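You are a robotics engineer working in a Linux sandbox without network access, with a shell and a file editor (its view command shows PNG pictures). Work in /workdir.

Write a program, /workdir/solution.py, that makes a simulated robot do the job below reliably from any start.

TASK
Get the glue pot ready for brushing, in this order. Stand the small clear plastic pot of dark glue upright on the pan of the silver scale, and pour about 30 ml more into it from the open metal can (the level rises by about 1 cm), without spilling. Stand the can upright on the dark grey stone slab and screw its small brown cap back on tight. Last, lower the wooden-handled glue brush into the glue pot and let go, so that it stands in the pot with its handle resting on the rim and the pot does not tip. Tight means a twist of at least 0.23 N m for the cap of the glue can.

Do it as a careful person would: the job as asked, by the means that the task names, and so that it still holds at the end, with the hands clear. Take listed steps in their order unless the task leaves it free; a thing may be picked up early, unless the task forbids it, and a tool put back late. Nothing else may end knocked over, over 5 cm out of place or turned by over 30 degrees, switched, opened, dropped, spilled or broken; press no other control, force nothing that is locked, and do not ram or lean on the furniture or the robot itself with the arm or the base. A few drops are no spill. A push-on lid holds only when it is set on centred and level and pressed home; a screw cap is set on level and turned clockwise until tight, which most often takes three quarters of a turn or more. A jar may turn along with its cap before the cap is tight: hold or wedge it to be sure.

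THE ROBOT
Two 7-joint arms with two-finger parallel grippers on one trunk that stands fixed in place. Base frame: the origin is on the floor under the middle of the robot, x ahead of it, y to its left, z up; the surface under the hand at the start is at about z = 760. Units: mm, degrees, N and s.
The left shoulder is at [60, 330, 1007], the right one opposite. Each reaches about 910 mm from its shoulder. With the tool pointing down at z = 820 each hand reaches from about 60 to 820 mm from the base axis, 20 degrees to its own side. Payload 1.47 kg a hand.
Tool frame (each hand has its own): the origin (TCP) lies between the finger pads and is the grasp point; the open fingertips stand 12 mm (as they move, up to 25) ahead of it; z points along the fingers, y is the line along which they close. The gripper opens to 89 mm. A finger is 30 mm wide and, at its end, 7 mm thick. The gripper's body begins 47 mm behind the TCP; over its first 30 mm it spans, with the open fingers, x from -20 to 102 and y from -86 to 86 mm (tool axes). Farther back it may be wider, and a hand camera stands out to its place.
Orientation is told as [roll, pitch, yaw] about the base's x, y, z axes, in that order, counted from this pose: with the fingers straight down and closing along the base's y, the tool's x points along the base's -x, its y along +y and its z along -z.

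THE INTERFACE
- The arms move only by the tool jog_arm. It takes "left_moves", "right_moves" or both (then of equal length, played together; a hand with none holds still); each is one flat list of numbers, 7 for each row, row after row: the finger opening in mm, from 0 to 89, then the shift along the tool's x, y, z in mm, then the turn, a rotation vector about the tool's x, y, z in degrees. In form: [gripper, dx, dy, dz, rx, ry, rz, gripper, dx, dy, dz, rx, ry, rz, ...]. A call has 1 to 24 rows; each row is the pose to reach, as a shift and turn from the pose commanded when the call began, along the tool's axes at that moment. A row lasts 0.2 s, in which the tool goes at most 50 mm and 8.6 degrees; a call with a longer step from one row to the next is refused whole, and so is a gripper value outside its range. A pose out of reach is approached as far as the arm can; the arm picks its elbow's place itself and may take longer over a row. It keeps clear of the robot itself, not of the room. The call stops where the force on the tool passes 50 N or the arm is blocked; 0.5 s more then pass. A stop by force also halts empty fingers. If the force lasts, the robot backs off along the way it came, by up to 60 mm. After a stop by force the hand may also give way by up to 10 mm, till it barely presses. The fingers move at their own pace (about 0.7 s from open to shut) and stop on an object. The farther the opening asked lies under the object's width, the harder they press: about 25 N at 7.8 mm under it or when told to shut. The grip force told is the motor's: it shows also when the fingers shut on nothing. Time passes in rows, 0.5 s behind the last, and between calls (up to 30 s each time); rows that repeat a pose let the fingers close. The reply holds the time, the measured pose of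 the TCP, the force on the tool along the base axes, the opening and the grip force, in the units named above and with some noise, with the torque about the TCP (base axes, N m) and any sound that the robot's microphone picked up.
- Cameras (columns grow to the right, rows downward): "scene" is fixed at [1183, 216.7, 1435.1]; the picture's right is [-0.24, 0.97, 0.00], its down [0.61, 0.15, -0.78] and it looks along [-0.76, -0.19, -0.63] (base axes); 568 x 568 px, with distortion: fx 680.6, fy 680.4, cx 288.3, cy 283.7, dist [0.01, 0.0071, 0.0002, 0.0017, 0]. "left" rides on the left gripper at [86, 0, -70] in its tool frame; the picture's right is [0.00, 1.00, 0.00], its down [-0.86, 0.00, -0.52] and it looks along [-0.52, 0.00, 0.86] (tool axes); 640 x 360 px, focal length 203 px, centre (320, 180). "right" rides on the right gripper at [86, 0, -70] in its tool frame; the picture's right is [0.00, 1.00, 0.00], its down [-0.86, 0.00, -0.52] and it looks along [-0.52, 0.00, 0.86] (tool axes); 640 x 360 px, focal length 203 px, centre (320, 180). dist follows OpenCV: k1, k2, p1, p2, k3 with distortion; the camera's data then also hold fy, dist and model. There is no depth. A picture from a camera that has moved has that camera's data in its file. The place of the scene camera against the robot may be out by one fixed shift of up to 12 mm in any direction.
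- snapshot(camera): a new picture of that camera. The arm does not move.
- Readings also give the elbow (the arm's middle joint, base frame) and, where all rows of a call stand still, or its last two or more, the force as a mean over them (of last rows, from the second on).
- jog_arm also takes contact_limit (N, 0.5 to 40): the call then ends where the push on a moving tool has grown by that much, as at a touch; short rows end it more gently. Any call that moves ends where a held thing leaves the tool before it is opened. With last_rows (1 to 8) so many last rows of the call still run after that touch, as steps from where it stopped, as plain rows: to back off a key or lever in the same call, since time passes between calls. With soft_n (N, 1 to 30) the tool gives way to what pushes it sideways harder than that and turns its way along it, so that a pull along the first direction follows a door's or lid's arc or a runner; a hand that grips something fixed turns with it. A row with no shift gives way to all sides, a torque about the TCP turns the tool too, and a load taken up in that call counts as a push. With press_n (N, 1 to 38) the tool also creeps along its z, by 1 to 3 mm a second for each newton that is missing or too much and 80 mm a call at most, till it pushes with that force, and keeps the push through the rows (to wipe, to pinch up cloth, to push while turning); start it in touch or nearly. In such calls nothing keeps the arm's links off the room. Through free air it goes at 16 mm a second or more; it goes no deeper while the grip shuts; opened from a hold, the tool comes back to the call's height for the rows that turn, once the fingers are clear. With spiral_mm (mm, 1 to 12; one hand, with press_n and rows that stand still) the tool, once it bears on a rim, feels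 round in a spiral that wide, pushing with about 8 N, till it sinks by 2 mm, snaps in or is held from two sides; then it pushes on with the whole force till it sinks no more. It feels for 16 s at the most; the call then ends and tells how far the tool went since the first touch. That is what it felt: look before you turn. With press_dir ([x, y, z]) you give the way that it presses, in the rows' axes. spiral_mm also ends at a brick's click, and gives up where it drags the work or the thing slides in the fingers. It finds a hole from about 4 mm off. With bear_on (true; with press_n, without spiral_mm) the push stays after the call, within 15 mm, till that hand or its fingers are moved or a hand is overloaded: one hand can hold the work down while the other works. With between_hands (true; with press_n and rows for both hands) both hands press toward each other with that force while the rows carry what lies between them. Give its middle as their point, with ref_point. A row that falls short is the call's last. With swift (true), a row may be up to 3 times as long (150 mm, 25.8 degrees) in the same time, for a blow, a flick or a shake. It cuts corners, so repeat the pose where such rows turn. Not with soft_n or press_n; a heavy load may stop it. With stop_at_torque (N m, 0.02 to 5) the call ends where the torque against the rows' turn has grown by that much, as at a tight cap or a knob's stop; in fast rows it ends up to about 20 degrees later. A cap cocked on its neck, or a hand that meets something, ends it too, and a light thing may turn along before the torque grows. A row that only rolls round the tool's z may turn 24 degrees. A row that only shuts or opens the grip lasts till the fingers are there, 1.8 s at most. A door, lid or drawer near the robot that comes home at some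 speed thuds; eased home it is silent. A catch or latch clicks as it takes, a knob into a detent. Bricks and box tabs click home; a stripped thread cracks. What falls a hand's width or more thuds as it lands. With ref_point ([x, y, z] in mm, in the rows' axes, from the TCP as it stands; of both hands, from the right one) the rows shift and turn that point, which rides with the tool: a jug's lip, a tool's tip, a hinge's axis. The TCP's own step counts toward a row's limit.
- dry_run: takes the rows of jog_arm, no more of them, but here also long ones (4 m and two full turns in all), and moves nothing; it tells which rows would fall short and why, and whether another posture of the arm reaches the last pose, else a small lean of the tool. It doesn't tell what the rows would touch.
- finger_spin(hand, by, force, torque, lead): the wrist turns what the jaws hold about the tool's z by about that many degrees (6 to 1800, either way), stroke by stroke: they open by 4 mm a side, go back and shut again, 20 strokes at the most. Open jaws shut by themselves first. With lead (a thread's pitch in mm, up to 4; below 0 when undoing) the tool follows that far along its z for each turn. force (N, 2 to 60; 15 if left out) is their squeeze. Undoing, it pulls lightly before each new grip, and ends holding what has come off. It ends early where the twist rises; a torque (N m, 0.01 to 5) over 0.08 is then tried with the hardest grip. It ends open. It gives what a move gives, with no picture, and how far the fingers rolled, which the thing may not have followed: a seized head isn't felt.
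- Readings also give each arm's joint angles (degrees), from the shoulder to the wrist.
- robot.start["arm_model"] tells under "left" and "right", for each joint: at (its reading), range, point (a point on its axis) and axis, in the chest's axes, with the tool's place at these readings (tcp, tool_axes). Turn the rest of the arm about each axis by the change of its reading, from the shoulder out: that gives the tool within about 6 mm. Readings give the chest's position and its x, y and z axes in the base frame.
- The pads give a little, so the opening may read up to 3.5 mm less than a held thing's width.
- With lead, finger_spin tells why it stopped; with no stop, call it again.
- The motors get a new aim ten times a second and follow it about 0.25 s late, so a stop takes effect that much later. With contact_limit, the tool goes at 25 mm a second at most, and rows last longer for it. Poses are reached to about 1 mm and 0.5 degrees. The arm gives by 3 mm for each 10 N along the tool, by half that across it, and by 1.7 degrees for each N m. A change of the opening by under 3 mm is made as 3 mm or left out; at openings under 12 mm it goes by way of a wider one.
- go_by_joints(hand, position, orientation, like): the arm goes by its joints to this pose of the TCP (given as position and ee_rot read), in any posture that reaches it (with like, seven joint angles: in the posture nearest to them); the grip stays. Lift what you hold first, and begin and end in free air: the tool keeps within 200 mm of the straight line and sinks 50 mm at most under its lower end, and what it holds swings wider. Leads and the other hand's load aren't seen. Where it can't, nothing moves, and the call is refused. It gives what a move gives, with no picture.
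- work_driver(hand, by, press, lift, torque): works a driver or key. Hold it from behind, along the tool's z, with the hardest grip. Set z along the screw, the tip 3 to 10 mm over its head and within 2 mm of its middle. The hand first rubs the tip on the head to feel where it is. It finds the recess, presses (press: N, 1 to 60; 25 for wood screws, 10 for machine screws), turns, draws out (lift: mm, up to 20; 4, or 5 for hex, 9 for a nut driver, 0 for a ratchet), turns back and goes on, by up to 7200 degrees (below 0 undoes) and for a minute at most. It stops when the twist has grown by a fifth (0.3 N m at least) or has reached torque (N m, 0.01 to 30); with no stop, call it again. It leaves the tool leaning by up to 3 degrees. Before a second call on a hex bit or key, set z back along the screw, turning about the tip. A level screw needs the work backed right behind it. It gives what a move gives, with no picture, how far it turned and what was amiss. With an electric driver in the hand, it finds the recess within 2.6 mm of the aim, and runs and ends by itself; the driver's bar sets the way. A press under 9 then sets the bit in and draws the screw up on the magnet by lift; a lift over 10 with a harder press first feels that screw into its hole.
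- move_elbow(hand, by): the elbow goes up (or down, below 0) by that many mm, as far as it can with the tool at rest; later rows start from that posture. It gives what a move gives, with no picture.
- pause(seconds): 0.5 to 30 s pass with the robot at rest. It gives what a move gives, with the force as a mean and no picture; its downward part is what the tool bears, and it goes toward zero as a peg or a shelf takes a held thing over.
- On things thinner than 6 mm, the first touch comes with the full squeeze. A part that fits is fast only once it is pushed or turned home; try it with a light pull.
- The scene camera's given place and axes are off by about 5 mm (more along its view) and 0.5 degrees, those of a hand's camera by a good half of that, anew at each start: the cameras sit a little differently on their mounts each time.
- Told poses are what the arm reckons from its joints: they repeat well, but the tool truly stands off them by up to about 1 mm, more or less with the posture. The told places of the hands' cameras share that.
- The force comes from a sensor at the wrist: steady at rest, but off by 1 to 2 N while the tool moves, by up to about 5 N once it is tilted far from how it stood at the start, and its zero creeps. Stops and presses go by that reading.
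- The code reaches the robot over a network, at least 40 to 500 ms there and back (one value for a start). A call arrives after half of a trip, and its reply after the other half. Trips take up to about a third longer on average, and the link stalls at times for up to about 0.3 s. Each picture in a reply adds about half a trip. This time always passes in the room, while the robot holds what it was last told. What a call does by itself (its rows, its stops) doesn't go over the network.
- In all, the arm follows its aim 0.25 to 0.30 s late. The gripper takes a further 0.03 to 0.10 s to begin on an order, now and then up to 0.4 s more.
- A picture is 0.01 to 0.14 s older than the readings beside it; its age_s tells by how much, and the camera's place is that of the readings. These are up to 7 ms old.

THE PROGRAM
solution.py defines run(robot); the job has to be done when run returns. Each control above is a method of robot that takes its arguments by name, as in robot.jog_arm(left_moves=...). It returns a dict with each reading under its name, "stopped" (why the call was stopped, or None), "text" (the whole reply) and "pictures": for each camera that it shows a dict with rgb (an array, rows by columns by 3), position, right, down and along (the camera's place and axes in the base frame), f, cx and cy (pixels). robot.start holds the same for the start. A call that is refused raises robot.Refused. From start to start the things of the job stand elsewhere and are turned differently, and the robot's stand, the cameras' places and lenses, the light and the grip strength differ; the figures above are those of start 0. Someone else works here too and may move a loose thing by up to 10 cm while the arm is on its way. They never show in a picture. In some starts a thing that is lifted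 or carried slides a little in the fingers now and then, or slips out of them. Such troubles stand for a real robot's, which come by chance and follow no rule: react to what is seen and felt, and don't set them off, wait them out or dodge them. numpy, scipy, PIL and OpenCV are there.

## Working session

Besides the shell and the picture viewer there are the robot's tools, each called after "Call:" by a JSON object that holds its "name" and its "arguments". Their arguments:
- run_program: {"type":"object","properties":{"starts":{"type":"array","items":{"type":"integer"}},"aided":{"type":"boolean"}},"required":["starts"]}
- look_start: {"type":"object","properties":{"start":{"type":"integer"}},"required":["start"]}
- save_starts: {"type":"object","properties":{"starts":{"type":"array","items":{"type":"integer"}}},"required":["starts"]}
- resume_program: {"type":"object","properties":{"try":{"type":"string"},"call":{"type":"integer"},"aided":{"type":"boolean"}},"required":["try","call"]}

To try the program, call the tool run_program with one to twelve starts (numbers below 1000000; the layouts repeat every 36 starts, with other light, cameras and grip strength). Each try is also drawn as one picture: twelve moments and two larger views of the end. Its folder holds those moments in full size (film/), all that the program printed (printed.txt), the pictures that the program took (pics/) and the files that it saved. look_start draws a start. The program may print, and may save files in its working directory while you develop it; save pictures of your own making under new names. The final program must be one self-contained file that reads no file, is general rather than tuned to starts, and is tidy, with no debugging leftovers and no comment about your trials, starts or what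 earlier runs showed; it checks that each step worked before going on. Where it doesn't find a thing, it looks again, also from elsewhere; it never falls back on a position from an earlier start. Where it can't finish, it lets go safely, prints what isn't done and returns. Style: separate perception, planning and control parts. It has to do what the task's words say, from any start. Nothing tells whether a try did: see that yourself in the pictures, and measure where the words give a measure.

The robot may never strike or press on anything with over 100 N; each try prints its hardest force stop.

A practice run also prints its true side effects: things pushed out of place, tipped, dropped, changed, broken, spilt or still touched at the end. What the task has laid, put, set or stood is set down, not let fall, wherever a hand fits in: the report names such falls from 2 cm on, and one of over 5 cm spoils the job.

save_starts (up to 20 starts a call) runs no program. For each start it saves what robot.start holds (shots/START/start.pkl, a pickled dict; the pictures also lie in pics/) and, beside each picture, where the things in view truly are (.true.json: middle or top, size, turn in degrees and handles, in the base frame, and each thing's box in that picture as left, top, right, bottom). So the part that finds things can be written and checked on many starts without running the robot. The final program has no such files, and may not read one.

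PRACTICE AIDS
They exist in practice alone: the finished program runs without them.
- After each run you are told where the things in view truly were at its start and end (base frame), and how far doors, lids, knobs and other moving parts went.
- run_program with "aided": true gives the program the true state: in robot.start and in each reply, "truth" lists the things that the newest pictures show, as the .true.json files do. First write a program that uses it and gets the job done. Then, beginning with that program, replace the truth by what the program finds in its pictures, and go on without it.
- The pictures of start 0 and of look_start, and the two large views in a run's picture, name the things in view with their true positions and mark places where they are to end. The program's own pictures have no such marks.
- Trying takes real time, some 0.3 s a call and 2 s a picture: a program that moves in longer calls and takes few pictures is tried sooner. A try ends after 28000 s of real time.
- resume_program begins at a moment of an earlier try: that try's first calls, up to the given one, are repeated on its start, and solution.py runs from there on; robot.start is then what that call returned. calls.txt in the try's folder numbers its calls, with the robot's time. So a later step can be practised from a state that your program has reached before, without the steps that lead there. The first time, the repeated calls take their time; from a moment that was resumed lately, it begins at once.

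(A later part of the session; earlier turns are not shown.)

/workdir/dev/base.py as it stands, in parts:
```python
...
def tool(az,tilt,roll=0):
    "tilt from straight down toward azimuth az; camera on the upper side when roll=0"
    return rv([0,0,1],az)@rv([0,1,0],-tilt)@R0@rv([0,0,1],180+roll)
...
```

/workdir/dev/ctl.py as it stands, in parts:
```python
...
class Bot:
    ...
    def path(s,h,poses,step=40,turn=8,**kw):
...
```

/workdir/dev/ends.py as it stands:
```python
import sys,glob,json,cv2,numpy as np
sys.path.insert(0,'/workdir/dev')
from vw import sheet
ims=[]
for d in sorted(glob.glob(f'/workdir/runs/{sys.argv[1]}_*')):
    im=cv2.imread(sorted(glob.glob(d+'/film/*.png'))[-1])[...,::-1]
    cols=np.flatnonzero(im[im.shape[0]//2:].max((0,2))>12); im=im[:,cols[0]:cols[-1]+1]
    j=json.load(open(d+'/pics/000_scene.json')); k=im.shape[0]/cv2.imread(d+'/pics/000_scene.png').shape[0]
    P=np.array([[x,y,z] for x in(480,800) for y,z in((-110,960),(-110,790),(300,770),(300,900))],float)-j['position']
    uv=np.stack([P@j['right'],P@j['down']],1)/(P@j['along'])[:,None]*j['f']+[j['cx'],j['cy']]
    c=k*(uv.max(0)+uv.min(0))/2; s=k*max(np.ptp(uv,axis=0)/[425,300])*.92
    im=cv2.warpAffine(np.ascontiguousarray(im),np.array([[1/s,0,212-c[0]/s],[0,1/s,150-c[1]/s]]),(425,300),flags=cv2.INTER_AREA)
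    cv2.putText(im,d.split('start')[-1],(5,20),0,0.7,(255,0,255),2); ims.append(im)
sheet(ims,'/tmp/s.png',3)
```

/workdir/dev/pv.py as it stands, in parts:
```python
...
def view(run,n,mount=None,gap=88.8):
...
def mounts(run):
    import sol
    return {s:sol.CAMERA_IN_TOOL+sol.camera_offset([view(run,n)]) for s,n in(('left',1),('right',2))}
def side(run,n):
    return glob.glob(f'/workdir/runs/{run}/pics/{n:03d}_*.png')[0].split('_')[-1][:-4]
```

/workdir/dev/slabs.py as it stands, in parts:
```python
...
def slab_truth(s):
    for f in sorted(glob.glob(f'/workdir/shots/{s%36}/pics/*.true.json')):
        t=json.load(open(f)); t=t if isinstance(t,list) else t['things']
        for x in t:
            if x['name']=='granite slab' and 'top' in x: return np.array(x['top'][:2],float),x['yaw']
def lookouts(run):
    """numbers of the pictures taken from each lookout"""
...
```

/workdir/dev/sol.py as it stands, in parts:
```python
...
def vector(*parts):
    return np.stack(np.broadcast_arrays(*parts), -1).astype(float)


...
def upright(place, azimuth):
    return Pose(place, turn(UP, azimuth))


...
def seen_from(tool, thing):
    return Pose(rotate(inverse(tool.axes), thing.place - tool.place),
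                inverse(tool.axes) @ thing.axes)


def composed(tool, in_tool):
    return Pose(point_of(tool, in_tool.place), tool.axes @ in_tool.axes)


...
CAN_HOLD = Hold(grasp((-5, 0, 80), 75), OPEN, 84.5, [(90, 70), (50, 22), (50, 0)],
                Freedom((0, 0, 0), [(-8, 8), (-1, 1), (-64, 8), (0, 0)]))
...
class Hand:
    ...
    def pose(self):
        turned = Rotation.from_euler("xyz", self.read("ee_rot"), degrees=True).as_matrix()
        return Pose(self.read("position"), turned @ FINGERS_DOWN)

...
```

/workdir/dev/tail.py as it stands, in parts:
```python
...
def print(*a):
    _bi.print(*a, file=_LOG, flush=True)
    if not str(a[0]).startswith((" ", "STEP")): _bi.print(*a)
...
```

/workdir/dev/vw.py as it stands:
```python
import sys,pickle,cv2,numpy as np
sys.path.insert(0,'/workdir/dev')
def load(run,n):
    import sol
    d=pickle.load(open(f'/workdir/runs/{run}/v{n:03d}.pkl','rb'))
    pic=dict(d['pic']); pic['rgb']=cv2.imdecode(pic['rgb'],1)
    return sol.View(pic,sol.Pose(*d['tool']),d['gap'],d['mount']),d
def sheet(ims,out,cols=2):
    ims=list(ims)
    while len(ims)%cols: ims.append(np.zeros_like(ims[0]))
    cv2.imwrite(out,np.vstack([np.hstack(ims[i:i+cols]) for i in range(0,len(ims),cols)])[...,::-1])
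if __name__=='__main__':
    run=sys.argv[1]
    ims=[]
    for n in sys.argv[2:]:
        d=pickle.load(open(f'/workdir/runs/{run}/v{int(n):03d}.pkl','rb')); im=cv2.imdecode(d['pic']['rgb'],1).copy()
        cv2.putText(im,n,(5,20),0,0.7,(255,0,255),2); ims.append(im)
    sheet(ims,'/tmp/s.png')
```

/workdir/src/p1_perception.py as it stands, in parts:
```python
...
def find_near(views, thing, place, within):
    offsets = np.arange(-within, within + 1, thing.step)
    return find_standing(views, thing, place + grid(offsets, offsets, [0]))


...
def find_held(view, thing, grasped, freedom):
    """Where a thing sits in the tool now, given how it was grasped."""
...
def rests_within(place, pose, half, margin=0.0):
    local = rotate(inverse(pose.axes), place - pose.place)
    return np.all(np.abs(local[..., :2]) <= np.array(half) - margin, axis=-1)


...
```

Call:
{"name": "run_program", "arguments": {"starts": [163,199,157,156,204,122,118,111,113,117,125,129]}}

```text
start 163: the program ran to its end; ended at 364 s after 232 calls; force stops 0; side effects: none; picture: runs/034_start163/film.png
truly, at the start (base frame, mm): glue pot middle [482.0, 17.0, 791.0], turned 71.0 degrees; glue scale pan top [668.0, 220.0, 778.0], turned -90.0 degrees; refill can of glue middle [569.0, -112.0, 843.0], turned -36.0 degrees; granite slab top [908.0, 77.0, 789.0], turned -9.0 degrees; glue brush middle [595.0, -230.0, 765.0], turned 90.0 degrees; glue pot top [482.0, 17.0, 764.0], turned 71.0 degrees; glue scale tare button middle [564.0, 165.0, 779.0], slid to -0.0 (shut 0.0, open 2.0); cap of the glue can middle [480.0, -230.0, 767.0], turned 90.0 degrees; lid of the glue pot middle [440.0, 280.0, 766.0], turned 90.0 degrees; glue scale middle [650.0, 220.0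, 769.0], turned -90.0 degrees
truly, at the end (base frame, mm): glue pot middle [665.0, 210.0, 809.0], turned 105.0 degrees; glue scale pan top [668.0, 220.0, 778.0], turned -90.0 degrees; refill can of glue middle [851.0, 42.0, 873.0], turned -16.0 degrees; granite slab top [908.0, 77.0, 789.0], turned -9.0 degrees; glue brush middle [692.0, 204.0, 849.0], turned 131.0 degrees; glue pot top [665.0, 210.0, 782.0], turned 105.0 degrees; nozzle cap of the new glue bottle middle [420.0, -600.0, 898.0], turned 90.0 degrees; crepe rubber block middle [440.0, -480.0, 769.0], turned 90.0 degrees; lid of the glue pot middle [440.0, 280.0, 766.0], turned 90.0 degrees; glue scale tare button middle [564.0, 165.0, 779.0], slid to -0.0 (shut 0.0, open 2.0); new glue bottle middle [420.0, -600.0, 819.0], turned 90.0 degrees; glue scale middle [650.0, 220.0, 769.0], turned -90.0 degrees
truly, parts that move: glue scale tare button slides from 0 (shut) to 2 (open) mm: -0 at the start, -0 to -0 on the way, -0 at the end
Done: the pot has had 32 ml of glue.

start 199: the program ran to its end; ended at 391 s after 236 calls; force stops 0; side effects: none; picture: runs/034_start199/film.png
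truly, at the start (base frame, mm): glue pot middle [482.0, 17.0, 791.0], turned 71.0 degrees; glue scale pan top [668.0, 220.0, 778.0], turned -90.0 degrees; refill can of glue middle [569.0, -112.0, 843.0], turned -36.0 degrees; granite slab top [908.0, 77.0, 789.0], turned -9.0 degrees; glue brush middle [595.0, -230.0, 765.0], turned 90.0 degrees; glue pot top [482.0, 17.0, 764.0], turned 71.0 degrees; lid of the glue pot middle [440.0, 280.0, 766.0], turned 90.0 degrees; glue scale tare button middle [564.0, 165.0, 779.0], slid to -0.0 (shut 0.0, open 2.0); cap of the glue can middle [480.0, -230.0, 767.0], turned 90.0 degrees; glue scale middle [650.0, 220.0, 769.0], turned -90.0 degrees
truly, at the end (base frame, mm): glue pot middle [660.0, 211.0, 809.0], turned 104.0 degrees; glue scale pan top [668.0, 220.0, 778.0], turned -90.0 degrees; refill can of glue middle [848.0, 38.0, 873.0], turned -19.0 degrees; granite slab top [908.0, 77.0, 789.0], turned -9.0 degrees; glue brush middle [689.0, 212.0, 848.0], turned 129.0 degrees; glue pot top [660.0, 211.0, 782.0], turned 104.0 degrees; nozzle cap of the new glue bottle middle [420.0, -600.0, 898.0], turned 90.0 degrees; crepe rubber block middle [440.0, -480.0, 769.0], turned 90.0 degrees; lid of the glue pot middle [440.0, 280.0, 766.0], turned 90.0 degrees; glue scale tare button middle [564.0, 165.0, 779.0], slid to -0.0 (shut 0.0, open 2.0); new glue bottle middle [420.0, -600.0, 819.0], turned 90.0 degrees; glue scale middle [650.0, 220.0, 769.0], turned -90.0 degrees
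truly, parts that move: glue scale tare button slides from 0 (shut) to 2 (open) mm: -0 at the start, -0 to -0 on the way, -0 at the end
Done: the pot has had 30 ml of glue.

start 157: the program ran to its end; ended at 379 s after 225 calls; force stops 0; side effects: none; picture: runs/034_start157/film.png
truly, at the start (base frame, mm): glue pot middle [410.0, 35.0, 791.0], turned 7.0 degrees; glue scale pan top [618.0, 170.0, 778.0], turned -90.0 degrees; refill can of glue middle [512.0, -67.0, 843.0], turned 8.0 degrees; granite slab top [859.0, -1.0, 789.0], turned 92.0 degrees; glue brush middle [545.0, -280.0, 765.0], turned 90.0 degrees; glue pot top [410.0, 35.0, 764.0], turned 7.0 degrees; cap of the glue can middle [430.0, -280.0, 767.0], turned 90.0 degrees; glue scale tare button middle [514.0, 115.0, 779.0], slid to -0.0 (shut 0.0, open 2.0); lid of the glue pot middle [390.0, 230.0, 766.0], turned 90.0 degrees; glue scale middle [600.0, 170.0, 769.0], turned -90.0 degrees
truly, at the end (base frame, mm): glue pot middle [611.0, 160.0, 809.0], turned 10.0 degrees; glue scale pan top [618.0, 170.0, 778.0], turned -90.0 degrees; refill can of glue middle [811.0, 27.0, 873.0], turned 24.0 degrees; granite slab top [859.0, -1.0, 789.0], turned 92.0 degrees; glue brush middle [597.0, 184.0, 849.0], turned 169.0 degrees; glue pot top [611.0, 160.0, 782.0], turned 10.0 degrees; nozzle cap of the new glue bottle middle [370.0, -650.0, 898.0], turned 90.0 degrees; lid of the glue pot middle [390.0, 230.0, 766.0], turned 90.0 degrees; crepe rubber block middle [390.0, -530.0, 769.0], turned 90.0 degrees; glue scale tare button middle [514.0, 115.0, 779.0], slid to -0.0 (shut 0.0, open 2.0); glue scale middle [600.0, 170.0, 769.0], turned -90.0 degrees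; new glue bottle middle [370.0, -650.0, 819.0], turned 90.0 degrees
truly, parts that move: glue scale tare button slides from 0 (shut) to 2 (open) mm: -0 at the start, -0 to -0 on the way, -0 at the end
Done: the pot has had 30 ml of glue.

start 156: the program ran to its end; ended at 366 s after 236 calls; force stops 0; side effects: none; picture: runs/034_start156/film.png
truly, at the start (base frame, mm): glue pot middle [443.0, 23.0, 791.0], turned -98.0 degrees; glue scale pan top [568.0, 220.0, 778.0], turned -90.0 degrees; refill can of glue middle [474.0, -116.0, 843.0], turned 173.0 degrees; granite slab top [848.0, 78.0, 789.0], turned 11.0 degrees; glue brush middle [495.0, -230.0, 765.0], turned 90.0 degrees; glue pot top [443.0, 23.0, 764.0], turned -98.0 degrees; glue scale tare button middle [464.0, 165.0, 779.0], slid to -0.0 (shut 0.0, open 2.0); lid of the glue pot middle [340.0, 280.0, 766.0], turned 90.0 degrees; glue scale middle [550.0, 220.0, 769.0], turned -90.0 degrees; cap of the glue can middle [380.0, -230.0, 767.0], turned 90.0 degrees
truly, at the end (base frame, mm): glue pot middle [568.0, 207.0, 809.0], turned -72.0 degrees; glue scale pan top [568.0, 220.0, 778.0], turned -90.0 degrees; refill can of glue middle [804.0, 66.0, 873.0], turned -172.0 degrees; granite slab top [848.0, 78.0, 789.0], turned 11.0 degrees; glue brush middle [596.0, 210.0, 848.0], turned 135.0 degrees; glue pot top [568.0, 207.0, 782.0], turned -72.0 degrees; glue scale tare button middle [464.0, 165.0, 779.0], slid to -0.0 (shut 0.0, open 2.0); crepe rubber block middle [340.0, -480.0, 769.0], turned 90.0 degrees; glue scale middle [550.0, 220.0, 769.0], turned -90.0 degrees; new glue bottle middle [320.0, -600.0, 819.0], turned 90.0 degrees; lid of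 the glue pot middle [340.0, 280.0, 766.0], turned 90.0 degrees; blunt bone folder middle [580.0, -371.0, 763.0], turned 102.0 degrees; cap of the glue can middle [804.0, 66.0, 951.0], turned -123.0 degrees
truly, parts that move: glue scale tare button slides from 0 (shut) to 2 (open) mm: -0 at the start, -0 to -0 on the way, -0 at the end
Setback: the glue pot has moved in the fingers.
Done: the pot has had 30 ml of glue.

start 204: the program ran to its end; ended at 398 s after 225 calls; force stops 0; side effects: none; picture: runs/034_start204/film.png
truly, at the start (base frame, mm): glue pot middle [359.0, 122.0, 791.0], turned 135.0 degrees; glue scale pan top [568.0, 220.0, 778.0], turned -90.0 degrees; refill can of glue middle [500.0, -33.0, 843.0], turned 162.0 degrees; granite slab top [829.0, 113.0, 789.0], turned 173.0 degrees; glue brush middle [495.0, -230.0, 765.0], turned 90.0 degrees; glue pot top [359.0, 122.0, 764.0], turned 135.0 degrees; glue scale tare button middle [464.0, 165.0, 779.0], slid to -0.0 (shut 0.0, open 2.0); lid of the glue pot middle [340.0, 280.0, 766.0], turned 90.0 degrees; cap of the glue can middle [380.0, -230.0, 767.0], turned 90.0 degrees; glue scale middle [550.0, 220.0, 769.0], turned -90.0 degrees
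truly, at the end (base frame, mm): glue pot middle [560.0, 210.0, 809.0], turned 130.0 degrees; glue scale pan top [568.0, 220.0, 778.0], turned -90.0 degrees; refill can of glue middle [773.0, 77.0, 873.0], turned 172.0 degrees; granite slab top [829.0, 113.0, 789.0], turned 173.0 degrees; glue brush middle [537.0, 228.0, 848.0], turned 143.0 degrees; glue pot top [560.0, 210.0, 782.0], turned 130.0 degrees; crepe rubber block middle [340.0, -480.0, 769.0], turned 90.0 degrees; glue scale tare button middle [464.0, 165.0, 779.0], slid to -0.0 (shut 0.0, open 2.0); glue scale middle [550.0, 220.0, 769.0], turned -90.0 degrees; cap of the glue can middle [773.0, 77.0, 951.0], turned -130.0 degrees; new glue bottle middle [320.0, -600.0, 819.0], turned 90.0 degrees; lid of the glue pot middle [340.0, 280.0, 766.0], turned 90.0 degrees; blunt bone folder middle [580.0, -371.0, 763.0], turned 102.0 degrees
truly, parts that move: glue scale tare button slides from 0 (shut) to 2 (open) mm: -0 at the start, -0 to -0 on the way, -0 at the end
Done: the pot has had 31 ml of glue.

start 122: the program ran to its end; ended at 379 s after 254 calls; force stops 0; side effects: none; picture: runs/034_start122/film.png
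truly, at the start (base frame, mm): glue pot middle [531.0, 227.0, 791.0], turned 146.0 degrees; glue scale pan top [718.0, 270.0, 778.0], turned -90.0 degrees; refill can of glue middle [587.0, 33.0, 843.0], turned -89.0 degrees; granite slab top [827.0, 11.0, 789.0], turned 89.0 degrees; glue brush middle [645.0, -180.0, 765.0], turned 90.0 degrees; glue pot top [531.0, 227.0, 764.0], turned 146.0 degrees; cap of the glue can middle [530.0, -180.0, 767.0], turned 90.0 degrees; lid of the glue pot middle [490.0, 330.0, 766.0], turned 90.0 degrees
truly, at the end (base frame, mm): glue pot middle [713.0, 256.0, 809.0], turned 151.0 degrees; glue scale pan top [718.0, 270.0, 778.0], turned -90.0 degrees; refill can of glue middle [755.0, 22.0, 873.0], turned -103.0 degrees; granite slab top [827.0, 11.0, 789.0], turned 89.0 degrees; glue brush middle [738.0, 242.0, 849.0], turned 98.0 degrees; glue pot top [713.0, 256.0, 782.0], turned 151.0 degrees; nozzle cap of the new glue bottle middle [470.0, -550.0, 898.0], turned 90.0 degrees; new glue bottle middle [470.0, -550.0, 819.0], turned 90.0 degrees; crepe rubber block middle [490.0, -430.0, 769.0], turned 90.0 degrees; lid of the glue pot middle [490.0, 330.0, 766.0], turned 90.0 degrees; glue scale tare button middle [614.0, 215.0, 779.0], slid to -0.0 (shut 0.0, open 2.0); cap of the glue can middle [755.0, 22.0, 951.0], turned -156.0 degrees; glue scale middle [700.0, 270.0, 769.0], turned -90.0 degrees
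truly, parts that move: glue scale tare button slides from 0 (shut) to 2 (open) mm: -0 at the start, -0 to -0 on the way, -0 at the end
Setback: the glue pot has moved in the fingers.
Done: the pot has had 31 ml of glue.

start 118: the program ran to its end; ended at 659 s after 391 calls; force stops 0; side effects: none; picture: runs/034_start118/film.png
truly, at the start (base frame, mm): glue pot middle [586.0, 106.0, 791.0], turned -46.0 degrees; glue scale pan top [718.0, 270.0, 778.0], turned -90.0 degrees; refill can of glue middle [607.0, -117.0, 843.0], turned 2.0 degrees; granite slab top [843.0, -29.0, 789.0], turned -93.0 degrees; glue brush middle [645.0, -180.0, 765.0], turned 90.0 degrees; glue pot top [586.0, 106.0, 764.0], turned -46.0 degrees; cap of the glue can middle [530.0, -180.0, 767.0], turned 90.0 degrees; lid of the glue pot middle [490.0, 330.0, 766.0], turned 90.0 degrees; glue scale tare button middle [614.0, 215.0, 779.0], slid to -0.0 (shut 0.0, open 2.0); crepe rubber block middle [490.0, -430.0, 769.0], turned 90.0 degrees; nozzle cap of the new glue bottle middle [470.0, -550.0, 898.0], turned 90.0 degrees
truly, at the end (base frame, mm): glue pot middle [714.0, 259.0, 809.0], turned -34.0 degrees; glue scale pan top [718.0, 270.0, 778.0], turned -90.0 degrees; refill can of glue middle [797.0, 11.0, 873.0], turned 39.0 degrees; granite slab top [843.0, -29.0, 789.0], turned -93.0 degrees; glue brush middle [736.0, 243.0, 849.0], turned 99.0 degrees; glue pot top [714.0, 259.0, 782.0], turned -34.0 degrees; nozzle cap of the new glue bottle middle [470.0, -550.0, 898.0], turned 90.0 degrees; new glue bottle middle [470.0, -550.0, 819.0], turned 90.0 degrees; crepe rubber block middle [490.0, -430.0, 769.0], turned 90.0 degrees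; lid of the glue pot middle [490.0, 330.0, 766.0], turned 90.0 degrees; glue scale tare button middle [614.0, 215.0, 779.0], slid to -0.0 (shut 0.0, open 2.0); cap of the glue can middle [797.0, 11.0, 951.0], turned 51.0 degrees; glue scale middle [700.0, 270.0, 769.0], turned -90.0 degrees
truly, parts that move: glue scale tare button slides from 0 (shut) to 2 (open) mm: -0 at the start, -0 to -0 on the way, -0 at the end
Setback: the cap has left the fingers.
Setback: the cap hasn't gone over the neck.
While clearing the hands: the cap has left the fingers.
Done: the pot has had 30 ml of glue.

start 111: the program ran to its end; ended at 344 s after 219 calls; force stops 0; side effects: none; picture: runs/034_start111/film.png
truly, at the start (base frame, mm): glue pot middle [466.0, 172.0, 791.0], turned 8.0 degrees; glue scale pan top [668.0, 220.0, 778.0], turned -90.0 degrees; refill can of glue middle [507.0, -25.0, 843.0], turned 9.0 degrees; granite slab top [768.0, -46.0, 789.0], turned -152.0 degrees; glue brush middle [595.0, -230.0, 765.0], turned 90.0 degrees; glue pot top [466.0, 172.0, 764.0], turned 8.0 degrees; cap of the glue can middle [480.0, -230.0, 767.0], turned 90.0 degrees; lid of the glue pot middle [440.0, 280.0, 766.0], turned 90.0 degrees; glue scale tare button middle [564.0, 165.0, 779.0], slid to -0.0 (shut 0.0, open 2.0); blunt bone folder middle [680.0, -370.0, 763.0], turned 102.0 degrees; crepe rubber block middle [440.0, -480.0, 769.0], turned 90.0 degrees; granite slab middle [768.0, -46.0, 775.0], turned -152.0 degrees
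truly, at the end (base frame, mm): glue pot middle [659.0, 210.0, 809.0], turned 9.0 degrees; glue scale pan top [668.0, 220.0, 778.0], turned -90.0 degrees; refill can of glue middle [726.0, -33.0, 873.0], turned 8.0 degrees; glue brush middle [686.0, 204.0, 849.0], turned 122.0 degrees; glue pot top [659.0, 210.0, 782.0], turned 9.0 degrees; nozzle cap of the new glue bottle middle [420.0, -600.0, 898.0], turned 90.0 degrees; crepe rubber block middle [440.0, -480.0, 769.0], turned 90.0 degrees; lid of the glue pot middle [440.0, 280.0, 766.0], turned 90.0 degrees; glue scale tare button middle [564.0, 165.0, 779.0], slid to -0.0 (shut 0.0, open 2.0); new glue bottle middle [420.0, -600.0, 819.0], turned 90.0 degrees; glue scale middle [650.0, 220.0, 769.0], turned -90.0 degrees; cap of the glue can middle [726.0, -33.0, 951.0], turned -153.0 degrees
truly, parts that move: glue scale tare button slides from 0 (shut) to 2 (open) mm: -0 at the start, -0 to -0 on the way, -0 at the end
Done: the pot has had 30 ml of glue.

start 113: the program ran to its end; ended at 561 s after 359 calls; force stops 0; side effects: none; picture: runs/034_start113/film.png
truly, at the start (base frame, mm): glue pot middle [484.0, 170.0, 791.0], turned -89.0 degrees; glue scale pan top [668.0, 220.0, 778.0], turned -90.0 degrees; refill can of glue middle [520.0, -49.0, 843.0], turned -180.0 degrees; granite slab top [710.0, -22.0, 789.0], turned 156.0 degrees; glue brush middle [595.0, -230.0, 765.0], turned 90.0 degrees; glue pot top [484.0, 170.0, 764.0], turned -89.0 degrees; lid of the glue pot middle [440.0, 280.0, 766.0], turned 90.0 degrees; glue scale tare button middle [564.0, 165.0, 779.0], slid to -0.0 (shut 0.0, open 2.0); cap of the glue can middle [480.0, -230.0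, 767.0], turned 90.0 degrees; glue scale middle [650.0, 220.0, 769.0], turned -90.0 degrees
truly, at the end (base frame, mm): glue pot middle [661.0, 205.0, 809.0], turned -89.0 degrees; glue scale pan top [668.0, 220.0, 778.0], turned -90.0 degrees; refill can of glue middle [696.0, -26.0, 873.0], turned -174.0 degrees; granite slab top [710.0, -22.0, 789.0], turned 156.0 degrees; glue brush middle [691.0, 205.0, 847.0], turned 88.0 degrees; glue pot top [661.0, 205.0, 782.0], turned -89.0 degrees; nozzle cap of the new glue bottle middle [420.0, -600.0, 898.0], turned 90.0 degrees; crepe rubber block middle [440.0, -480.0, 769.0], turned 90.0 degrees; lid of the glue pot middle [440.0, 280.0, 766.0], turned 90.0 degrees; glue scale tare button middle [564.0, 165.0, 779.0], slid to -0.0 (shut 0.0, open 2.0); new glue bottle middle [420.0, -600.0, 819.0], turned 90.0 degrees; cap of the glue can middle [696.0, -26.0, 951.0], turned 58.0 degrees; glue scale middle [650.0, 220.0, 769.0], turned -90.0 degrees
truly, parts that move: glue scale tare button slides from 0 (shut) to 2 (open) mm: -0 at the start, -0 to -0 on the way, -0 at the end
Setback: the cap has left the fingers.
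Setback: the cap has left the fingers.
Setback: the cap has left the fingers.
Done: the pot has had 29 ml of glue.

start 117: the program ran to its end; ended at 586 s after 356 calls; force stops 0; side effects: none; picture: runs/034_start117/film.png
truly, at the start (base frame, mm): glue pot middle [472.0, 63.0, 791.0], turned -109.0 degrees; glue scale pan top [668.0, 170.0, 778.0], turned -90.0 degrees; refill can of glue middle [516.0, -193.0, 843.0], turned -91.0 degrees; granite slab top [743.0, -108.0, 789.0], turned 161.0 degrees; glue brush middle [595.0, -280.0, 765.0], turned 90.0 degrees; glue pot top [472.0, 63.0, 764.0], turned -109.0 degrees; cap of the glue can middle [480.0, -280.0, 767.0], turned 90.0 degrees; glue scale tare button middle [564.0, 115.0, 779.0], slid to -0.0 (shut 0.0, open 2.0); lid of the glue pot middle [440.0, 230.0, 766.0], turned 90.0 degrees; crepe rubber block middle [440.0, -530.0, 769.0], turned 90.0 degrees; glue scale middle [650.0, 170.0, 769.0], turned -90.0 degrees; blunt bone folder middle [680.0, -420.0, 763.0], turned 102.0 degrees; granite slab middle [743.0, -108.0, 775.0], turned 161.0 degrees
truly, at the end (base frame, mm): glue pot middle [659.0, 159.0, 809.0], turned -110.0 degrees; glue scale pan top [668.0, 170.0, 778.0], turned -90.0 degrees; refill can of glue middle [684.0, -81.0, 873.0], turned -79.0 degrees; granite slab top [743.0, -108.0, 789.0], turned 161.0 degrees; glue brush middle [660.0, 187.0, 847.0], turned 83.0 degrees; glue pot top [659.0, 159.0, 782.0], turned -110.0 degrees; nozzle cap of the new glue bottle middle [420.0, -650.0, 898.0], turned 90.0 degrees; lid of the glue pot middle [440.0, 230.0, 766.0], turned 90.0 degrees; crepe rubber block middle [440.0, -530.0, 769.0],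 turned 90.0 degrees; glue scale tare button middle [564.0, 115.0, 779.0], slid to -0.0 (shut 0.0, open 2.0); glue scale middle [650.0, 170.0, 769.0], turned -90.0 degrees; new glue bottle middle [420.0, -650.0, 819.0], turned 90.0 degrees; cap of the glue can middle [684.0, -81.0, 951.0], turned 163.0 degrees
truly, parts that move: glue scale tare button slides from 0 (shut) to 2 (open) mm: -0 at the start, -0 to -0 on the way, -0 at the end
Setback: the cap has left the fingers.
Setback: the cap has left the fingers.
Done: the pot has had 28 ml of glue.

start 125: the program ran to its end; ended at 572 s after 361 calls; force stops 0; side effects: none; picture: runs/034_start125/film.png
truly, at the start (base frame, mm): glue pot middle [411.0, 168.0, 791.0], turned 120.0 degrees; glue scale pan top [618.0, 220.0, 778.0], turned -90.0 degrees; refill can of glue middle [488.0, -36.0, 843.0], turned -77.0 degrees; granite slab top [686.0, -77.0, 789.0], turned 102.0 degrees; glue brush middle [545.0, -230.0, 765.0], turned 90.0 degrees; glue pot top [411.0, 168.0, 764.0], turned 120.0 degrees; lid of the glue pot middle [390.0, 280.0, 766.0], turned 90.0 degrees; cap of the glue can middle [430.0, -230.0, 767.0], turned 90.0 degrees; glue scale tare button middle [514.0, 165.0, 779.0], slid to -0.0 (shut 0.0, open 2.0); glue scale middle [600.0, 220.0, 769.0], turned -90.0 degrees
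truly, at the end (base frame, mm): glue pot middle [619.0, 209.0, 809.0], turned 127.0 degrees; glue scale pan top [618.0, 220.0, 778.0], turned -90.0 degrees; refill can of glue middle [685.0, -75.0, 873.0], turned -75.0 degrees; glue brush middle [647.0, 210.0, 849.0], turned 120.0 degrees; glue pot top [619.0, 209.0, 782.0], turned 127.0 degrees; nozzle cap of the new glue bottle middle [370.0, -600.0, 898.0], turned 90.0 degrees; crepe rubber block middle [390.0, -480.0, 769.0], turned 90.0 degrees; glue scale tare button middle [514.0, 165.0, 779.0], slid to -0.0 (shut 0.0, open 2.0); lid of the glue pot middle [390.0, 280.0, 766.0], turned 90.0 degrees; new glue bottle middle [370.0, -600.0, 819.0], turned 90.0 degrees; glue scale middle [600.0, 220.0, 769.0], turned -90.0 degrees; cap of the glue can middle [685.0, -75.0, 951.0], turned -154.0 degrees; blunt bone folder middle [630.0, -370.0, 763.0], turned 102.0 degrees
truly, parts that move: glue scale tare button slides from 0 (shut) to 2 (open) mm: -0 at the start, -0 to -0 on the way, -0 at the end
Setback: the cap has left the fingers.
Setback: the brush has left the fingers.
Done: the pot has had 30 ml of glue.

start 129: the program ran to its end; ended at 399 s after 220 calls; force stops 0; side effects: none; picture: runs/034_start129/film.png
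truly, at the start (base frame, mm): glue pot middle [551.0, 78.0, 791.0], turned 95.0 degrees; glue scale pan top [668.0, 220.0, 778.0], turned -90.0 degrees; refill can of glue middle [570.0, -95.0, 843.0], turned -80.0 degrees; granite slab top [779.0, -9.0, 789.0], turned 20.0 degrees; glue brush middle [595.0, -230.0, 765.0], turned 90.0 degrees; glue pot top [551.0, 78.0, 764.0], turned 95.0 degrees; lid of the glue pot middle [440.0, 280.0, 766.0], turned 90.0 degrees; glue scale tare button middle [564.0, 165.0, 779.0], slid to -0.0 (shut 0.0, open 2.0); cap of the glue can middle [480.0, -230.0, 767.0], turned 90.0 degrees
truly, at the end (base frame, mm): glue pot middle [662.0, 208.0, 809.0], turned 74.0 degrees; glue scale pan top [668.0, 220.0, 778.0], turned -90.0 degrees; refill can of glue middle [736.0, 6.0, 873.0], turned -57.0 degrees; granite slab top [779.0, -9.0, 789.0], turned 20.0 degrees; glue brush middle [645.0, 231.0, 849.0], turned 172.0 degrees; glue pot top [662.0, 208.0, 782.0], turned 74.0 degrees; nozzle cap of the new glue bottle middle [420.0, -600.0, 898.0], turned 90.0 degrees; crepe rubber block middle [440.0, -480.0, 769.0], turned 90.0 degrees; lid of the glue pot middle [440.0, 280.0, 766.0], turned 90.0 degrees; glue scale tare button middle [564.0, 165.0, 779.0], slid to -0.0 (shut 0.0, open 2.0); new glue bottle middle [420.0, -600.0, 819.0], turned 90.0 degrees; cap of the glue can middle [736.0, 6.0, 951.0], turned -148.0 degrees; glue scale middle [650.0, 220.0, 769.0], turned -90.0 degrees
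truly, parts that move: glue scale tare button slides from 0 (shut) to 2 (open) mm: -0 at the start, -0 to -0 on the way, -0 at the end
Done: the pot has had 29 ml of glue.
```

```bash
cd /workdir; python dev/ends.py 034; cp /tmp/s.png /tmp/ends.png; cat > dev/seq.py <<'EOF'
import sys,glob,json; sys.path.insert(0,'/workdir/dev')
import numpy as np
from slabs import lookouts
for run in sys.argv[1:]:
    L=lookouts(run); lk=set(sum(L.values(),[])); R=[k for k in L[('left',0)] if k+1 in L[('right',0)]]
    F={int(f.split('/')[-1][:3]):f for f in glob.glob(f'/workdir/runs/{run}/pics/*.json')}
    print('==',run)
    for a,b in list(zip(R,R[1:]+[9999]))[2:]:
        print(a,' '.join(f"{n}{F[n].split('_')[-1][0]}"+str(np.int32(json.load(open(F[n]))['position']).tolist()).replace(' ','') for n in sorted(F) if a<n<b and n not in lk))
EOF
python dev/seq.py 034_start113 034_start117 034_start118 034_start125 | cut -c1-260
```

```text
== 034_start113
126 138l[475,-244,1010] 143l[491,-233,1160] 145l[493,-232,1009] 147l[492,-234,944]
161 172l[419,-230,1010] 178l[430,-209,1159] 180l[432,-209,1006] 182l[429,-210,941]
195 213l[405,-121,1010] 219l[407,-109,1159] 221l[408,-107,1006] 223l[408,-107,952]
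238 249l[435,-41,1009] 254l[448,-35,1160] 256l[451,-33,1011] 258l[450,-34,945]
271 282l[474,21,1010] 286l[485,29,1159] 288l[486,30,1010] 290l[486,29,945] 299r[613,-182,1146] 301r[613,-180,1060] 303r[637,-136,1018] 309l[658,-16,1125] 310l[658,-16,1125]
354 366r[705,-231,1121] 368r[707,-231,987] 370r[704,-231,912] 378r[612,138,1114] 379l[284,421,1197] 380r[612,138,1115] 382r[720,107,1075] 392l[284,421,1197]
394 
== 034_start117
130 142l[475,-292,1009] 147l[487,-290,1160] 149l[488,-290,1009] 151l[488,-290,944]
164 176l[441,-207,1009] 182l[448,-190,1159] 184l[447,-188,1006] 186l[447,-189,942]
198 209l[445,-202,1009] 215l[451,-186,1160] 217l[451,-187,1006] 219l[451,-187,941]
235 253l[436,21,1010] 258r[432,37,1160] 261r[433,36,1007] 263r[432,37,952]
278 289l[450,-14,1010] 293l[463,-3,1159] 295l[463,-1,1009] 297l[463,-1,945] 306r[512,-72,1146] 308r[514,-71,1048] 310r[564,-75,1006] 317l[650,-82,1125] 318l[650,-82,1125]
361 373r[709,-277,1120] 375r[705,-280,987] 377r[706,-279,912] 385r[603,103,1114] 386l[284,419,1197] 387r[604,102,1114] 389r[579,251,1065] 398l[284,419,1197]
400 
== 034_start118
134 145l[526,-189,1010] 150l[542,-184,1159] 152l[542,-184,1009] 154l[542,-185,945]
168 179l[489,-151,1010] 185l[498,-134,1159] 187l[498,-135,1006] 189l[497,-135,941]
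205 223l[442,-7,1010] 229r[438,10,1160] 231r[437,8,1007] 233r[437,10,952]
248 259l[427,-8,1010] 263l[438,-4,1159] 266l[438,-4,1009] 268l[438,-4,945] 276r[663,-99,1145] 279r[660,-102,1050] 281r[698,-70,1007] 287l[761,-2,1125] 288l[760,-2,1125]
310 332l[499,57,1010] 336l[510,64,1160] 338l[511,65,1009] 340l[511,65,944] 349r[622,13,1146] 351r[619,10,1043] 353r[669,9,1001] 359l[757,0,1124] 360l[757,0,1125]
399 411r[720,-186,1120] 413r[754,-181,987] 415r[753,-179,912] 424r[649,208,1115] 425l[285,420,1197] 426r[649,208,1115] 428r[723,146,1075] 436l[285,420,1197]
438 
== 034_start125
132 136l[427,-240,1011] 141l[442,-235,1160] 143l[441,-234,1010] 146l[441,-235,945]
159 175l[424,-183,1010] 181l[422,-176,1159] 184l[422,-174,1007] 186l[421,-174,952]
201 206l[419,-37,1011] 211l[421,-19,1160] 214l[421,-19,1006] 216l[421,-19,941]
231 246l[424,4,1010] 252r[420,16,1160] 254r[419,17,1007] 256r[418,17,952]
271 275l[433,-20,1009] 280l[443,-18,1160] 282l[442,-17,1010] 284l[443,-18,944] 293r[512,-62,1146] 295r[511,-63,1060] 297r[561,-66,1018] 303l[646,-77,1127] 304l[646,-77,1126]
346 351r[659,-227,1121] 353r[655,-228,986] 355r[655,-227,911] 369l[284,419,1197]
371 376r[589,20,1121] 378r[586,13,987] 381r[587,14,911] 389r[558,150,1115] 390l[283,421,1196] 391r[558,150,1115] 393r[691,125,1078] 403l[283,421,1196]
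405 
```

View /tmp/ends.png

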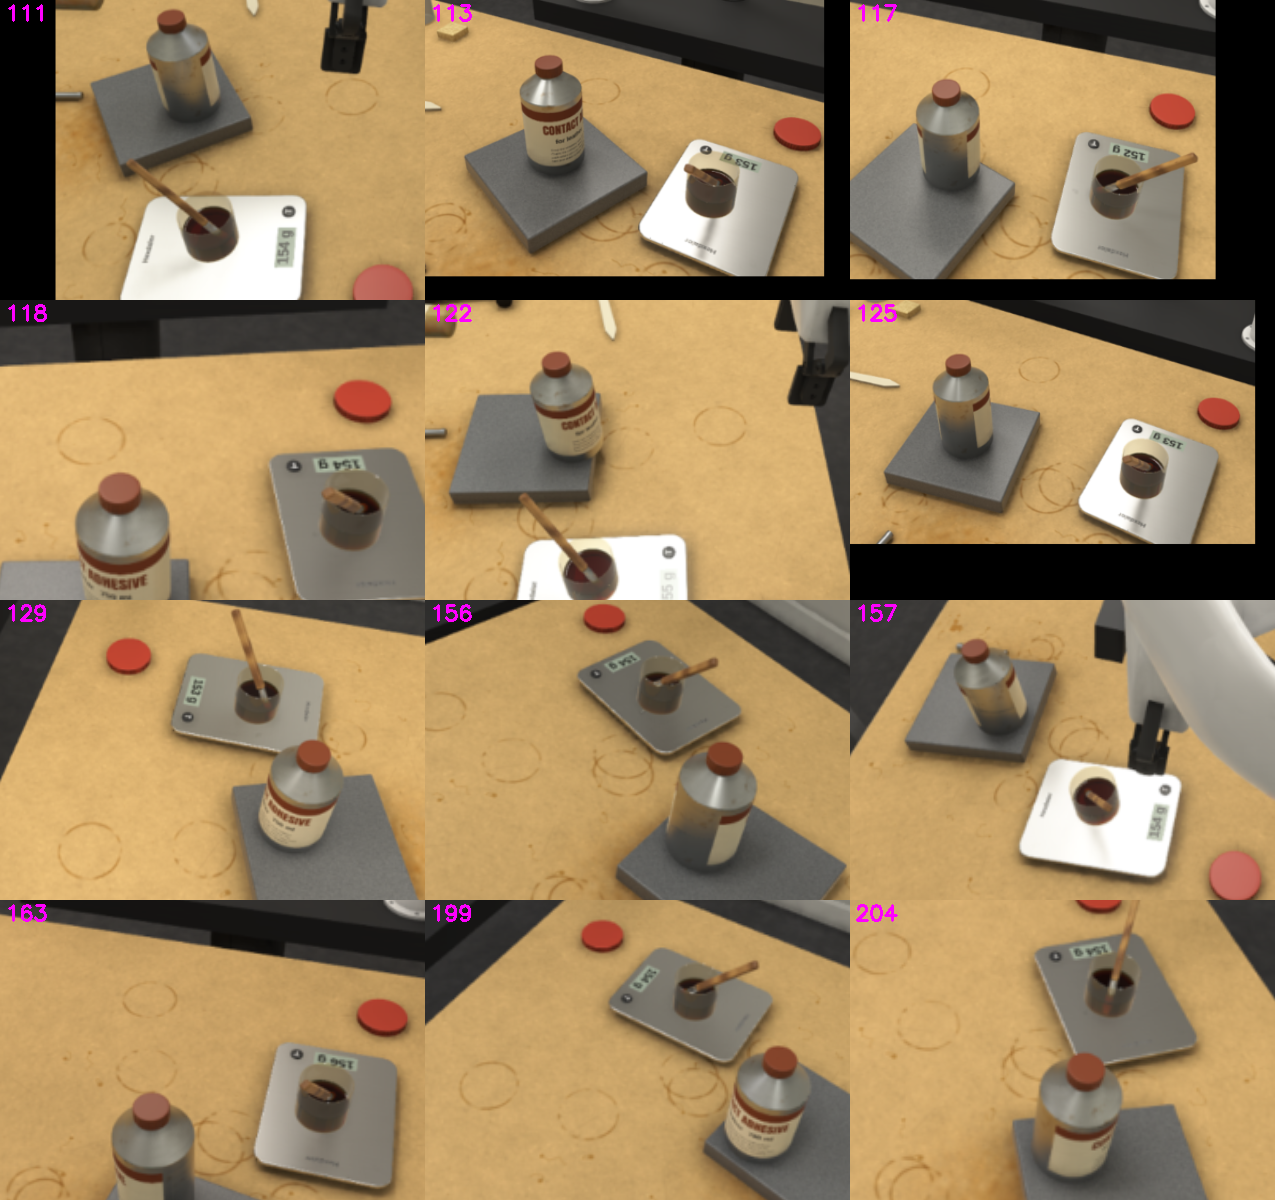

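```bash
cd /workdir; cat > dev/canpos.py <<'EOF'
import sys,glob,json; sys.path.insert(0,'/workdir/dev')
from pv import *; import sol
from slabs import lookouts,slab_truth
np.set_printoptions(precision=0,suppress=True,linewidth=200)
for run in sys.argv[1:]:
    m=mounts(run); L=lookouts(run); lk=set(sum(L.values(),[])); t,yaw=slab_truth(int(run.split('start')[1]))
    F={int(f.split('/')[-1][:3]):f for f in glob.glob(f'/workdir/runs/{run}/pics/*.json') if 'scene' not in f}
    S=sol.upright(sol.vector(*t,760),yaw); out=[]
    for n in sorted(F):
        if n in lk or n<60: continue
        j=json.load(open(F[n])); p=np.array(j['position']); h=side(run,n)
        if h=='right' and 965<p[2]<1050 and abs(j['right'][2])<.1 and j['along'][2]>-.75 and j['down'][2]<-.5:
            v=view(run,n,m[h],84.5)
            if 870<v.tool.place[2]<930 and abs(v.tool.axes[2,2]+.26)<.04 and sol.rests_within(v.tool.place,S,(85,85)):
                s=sol.find_held(v,sol.HELD_CAN,sol.CAN_HOLD.in_tool,sol.CAN_HOLD.freedom)
                out.append(f'over {n} tool {v.tool.place} can {sol.composed(v.tool,s.pose).place} grip {sol.seen_from(s.pose,sol.EMPTY).place} {s.score:.2f}')
        if h=='right' and 1135<p[2]<1160 and j['down'][2]<-.5 and abs(view(run,n).tool.axes[2,2]+.14)<.04:
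            v=view(run,n,m[h]); s=sol.find_near([v],sol.CAN,sol.vector(*t,790),90); out.append(f'brace {n} {s.pose.place[:2]}')
        if h=='left' and 1115<p[2]<1130 and n-1 in F and side(run,n-1)=='left' and sol.rests_within(p,S,(150,150)):
            v=view(run,n,m[h],36.5); s=sol.find_near([v],sol.CAN,sol.vector(*t,790),90); out.append(f'seat {n} {s.pose.place[:2]}')
    print(run[9:],t,'|',' | '.join(out),flush=True)
EOF
python dev/canpos.py $(cd runs; ls -d 034_*)
```

```text
111 [768. -46.] | over 120 tool [726. -33. 886.] can [732. -33. 801.] grip [-6. -0. 85.] 0.81 | brace 159 [729. -31.] | seat 171 [727. -32.]
113 [710. -22.] | over 116 tool [693.  38. 891.] can [707.  40. 806.] grip [-13.   1.  85.] 0.79 | over 118 tool [695. -24. 893.] can [709. -26. 808.] grip [-13.   1.  85.] 0.82 | brace 299 [695. -25.] | seat 310 [697. -25.]
117 [ 743. -108.] | over 122 tool [688. -80. 890.] can [703. -82. 804.] grip [-15.   0.  86.] 0.80 | brace 306 [690. -81.] | seat 318 [688. -81.]
118 [843. -29.] | over 126 tool [789.  10. 894.] can [796.  11. 805.] grip [-7. -0. 89.] 0.74 | brace 276 [797.   9.] | seat 288 [799.  11.] | brace 349 [795.  10.] | seat 360 [799.  12.]
122 [827.  11.] | over 156 tool [763.  23. 893.] can [781.  23. 805.] grip [-18.  -0.  88.] 0.63 | brace 193 [758.  24.] | seat 205 [756.  21.]
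125 [686. -77.] | over 124 tool [679. -74. 893.] can [688. -74. 806.] grip [-9.  0. 86.] 0.79 | brace 293 [687. -74.] | seat 304 [685. -73.]
129 [779.  -9.] | over 121 tool [741.   7. 894.] can [755.   6. 803.] grip [-14.   0.  91.] 0.76 | brace 159 [739.   8.] | seat 172 [736.   6.]
156 [848.  78.] | over 144 tool [800.  64. 885.] can [806.  65. 802.] grip [-7. -0. 83.] 0.80 | brace 182 [805.  65.] | seat 194 [805.  65.]
157 [859.  -1.] | over 125 tool [804.  28. 887.] can [811.  27. 805.] grip [-7.  1. 82.] 0.80 | brace 163 [811.  29.] | seat 175 [812.  28.]
163 [908.  77.] | over 125 tool [846.  39. 888.] can [854.  39. 807.] grip [-8.  0. 81.] 0.82 | brace 163 [854.  41.] | seat 176 [851.  42.]
199 [908.  77.] | over 121 tool [841.  38. 886.] can [846.  38. 805.] grip [-5.  1. 81.] 0.83 | brace 171 [848.  41.] | seat 183 [848.  37.]
204 [829. 113.] | over 127 tool [769.  76. 889.] can [776.  77. 807.] grip [-7.  0. 82.] 0.81 | brace 165 [775.  79.] | seat 177 [774.  79.]
```

```bash
cd /workdir; cmp solution.py dev/final_034.py && echo same; wc -l src/*.py solution.py; ls; ls dev
```

```text
same
   119 src/p0_head.py
   400 src/p1_perception.py
   486 src/p2_planning.py
   642 src/p3_control.py
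  1649 solution.py
  3296 total
dev
pics
runs
shots
solution.py
src
src_v015
src_v016
src_v017
src_v019
src_v020
src_v021
src_v025
src_v029
src_v030
src_v033
src_v034
start0
view
__pycache__
base.py
blk.py
brief.sh
build.sh
canpos.py
cl.py
ctl.py
dc.py
dc3.py
dc4.py
disp.py
dt.py
ed.py
ends.py
events.sh
final_030.py
final_033.py
final_034.py
fing.py
font.txt
glyphs.py
glyphs2.py
legs.py
level.py
lk.py
m2.sh
mock.py
mock2.py
mockall.sh
ocr.py
pc.py
plan0.py
pv.py
rounds.py
search1.py
search2.py
search3.py
search4.py
search5.py
seat.py
seq.py
slabs.py
slides.py
sol.py
summ.py
t1.py
tail.py
tb.py
tb2.py
tp1.py
tp2.py
tp3.py
tp4.py
tp5.py
tp6.py
tp7.py
tp8.py
tq1.py
twist.py
vw.py
```

```bash
cd /workdir; grep -n "CAN_HOLD\|def find_held\|def check_load\|find_held" -n solution.py; cat dev/canpos.py
```

```text
366:def find_held(view, thing, grasped, freedom):
557:CAN_HOLD = Hold(grasp((-5, 0, 80), 75), OPEN, 84.5, [(90, 70), (50, 22), (50, 0)],
824:    way = taking_way(arm, upright(can, arm.bearing(can) + spread(-42, -10)), CAN_HOLD)
826:    by_pot = dict(enumerate(carrying(pose, CAN_HOLD.in_tool) for pose in tipping))
828:    way |= by_pot | setting_way(arm, spot, height, CAN_HOLD.in_tool)
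1216:    def check_load(self, most_slide):
1219:        sighting = find_held(self.look(), thing, hold.in_tool, hold.freedom)
1408:        take = self.close_in(hand, standing, bench[CAN], route, CAN_HOLD)
1410:        hand.grasp(held, CAN_HOLD, take, (route.way["lift"].place - route.way["take"].place)[2])
1437:        hand.convey(composed(route.way["beside"], CAN_HOLD.in_tool), 3)
import sys,glob,json; sys.path.insert(0,'/workdir/dev')
from pv import *; import sol
from slabs import lookouts,slab_truth
np.set_printoptions(precision=0,suppress=True,linewidth=200)
for run in sys.argv[1:]:
    m=mounts(run); L=lookouts(run); lk=set(sum(L.values(),[])); t,yaw=slab_truth(int(run.split('start')[1]))
    F={int(f.split('/')[-1][:3]):f for f in glob.glob(f'/workdir/runs/{run}/pics/*.json') if 'scene' not in f}
    S=sol.upright(sol.vector(*t,760),yaw); out=[]
    for n in sorted(F):
        if n in lk or n<60: continue
        j=json.load(open(F[n])); p=np.array(j['position']); h=side(run,n)
        if h=='right' and 965<p[2]<1050 and abs(j['right'][2])<.1 and j['along'][2]>-.75 and j['down'][2]<-.5:
            v=view(run,n,m[h],84.5)
            if 870<v.tool.place[2]<930 and abs(v.tool.axes[2,2]+.26)<.04 and sol.rests_within(v.tool.place,S,(85,85)):
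                s=sol.find_held(v,sol.HELD_CAN,sol.CAN_HOLD.in_tool,sol.CAN_HOLD.freedom)
                out.append(f'over {n} tool {v.tool.place} can {sol.composed(v.tool,s.pose).place} grip {sol.seen_from(s.pose,sol.EMPTY).place} {s.score:.2f}')
        if h=='right' and 1135<p[2]<1160 and j['down'][2]<-.5 and abs(view(run,n).tool.axes[2,2]+.14)<.04:
            v=view(run,n,m[h]); s=sol.find_near([v],sol.CAN,sol.vector(*t,790),90); out.append(f'brace {n} {s.pose.place[:2]}')
        if h=='left' and 1115<p[2]<1130 and n-1 in F and side(run,n-1)=='left' and sol.rests_within(p,S,(150,150)):
            v=view(run,n,m[h],36.5); s=sol.find_near([v],sol.CAN,sol.vector(*t,790),90); out.append(f'seat {n} {s.pose.place[:2]}')
    print(run[9:],t,'|',' | '.join(out),flush=True)
```

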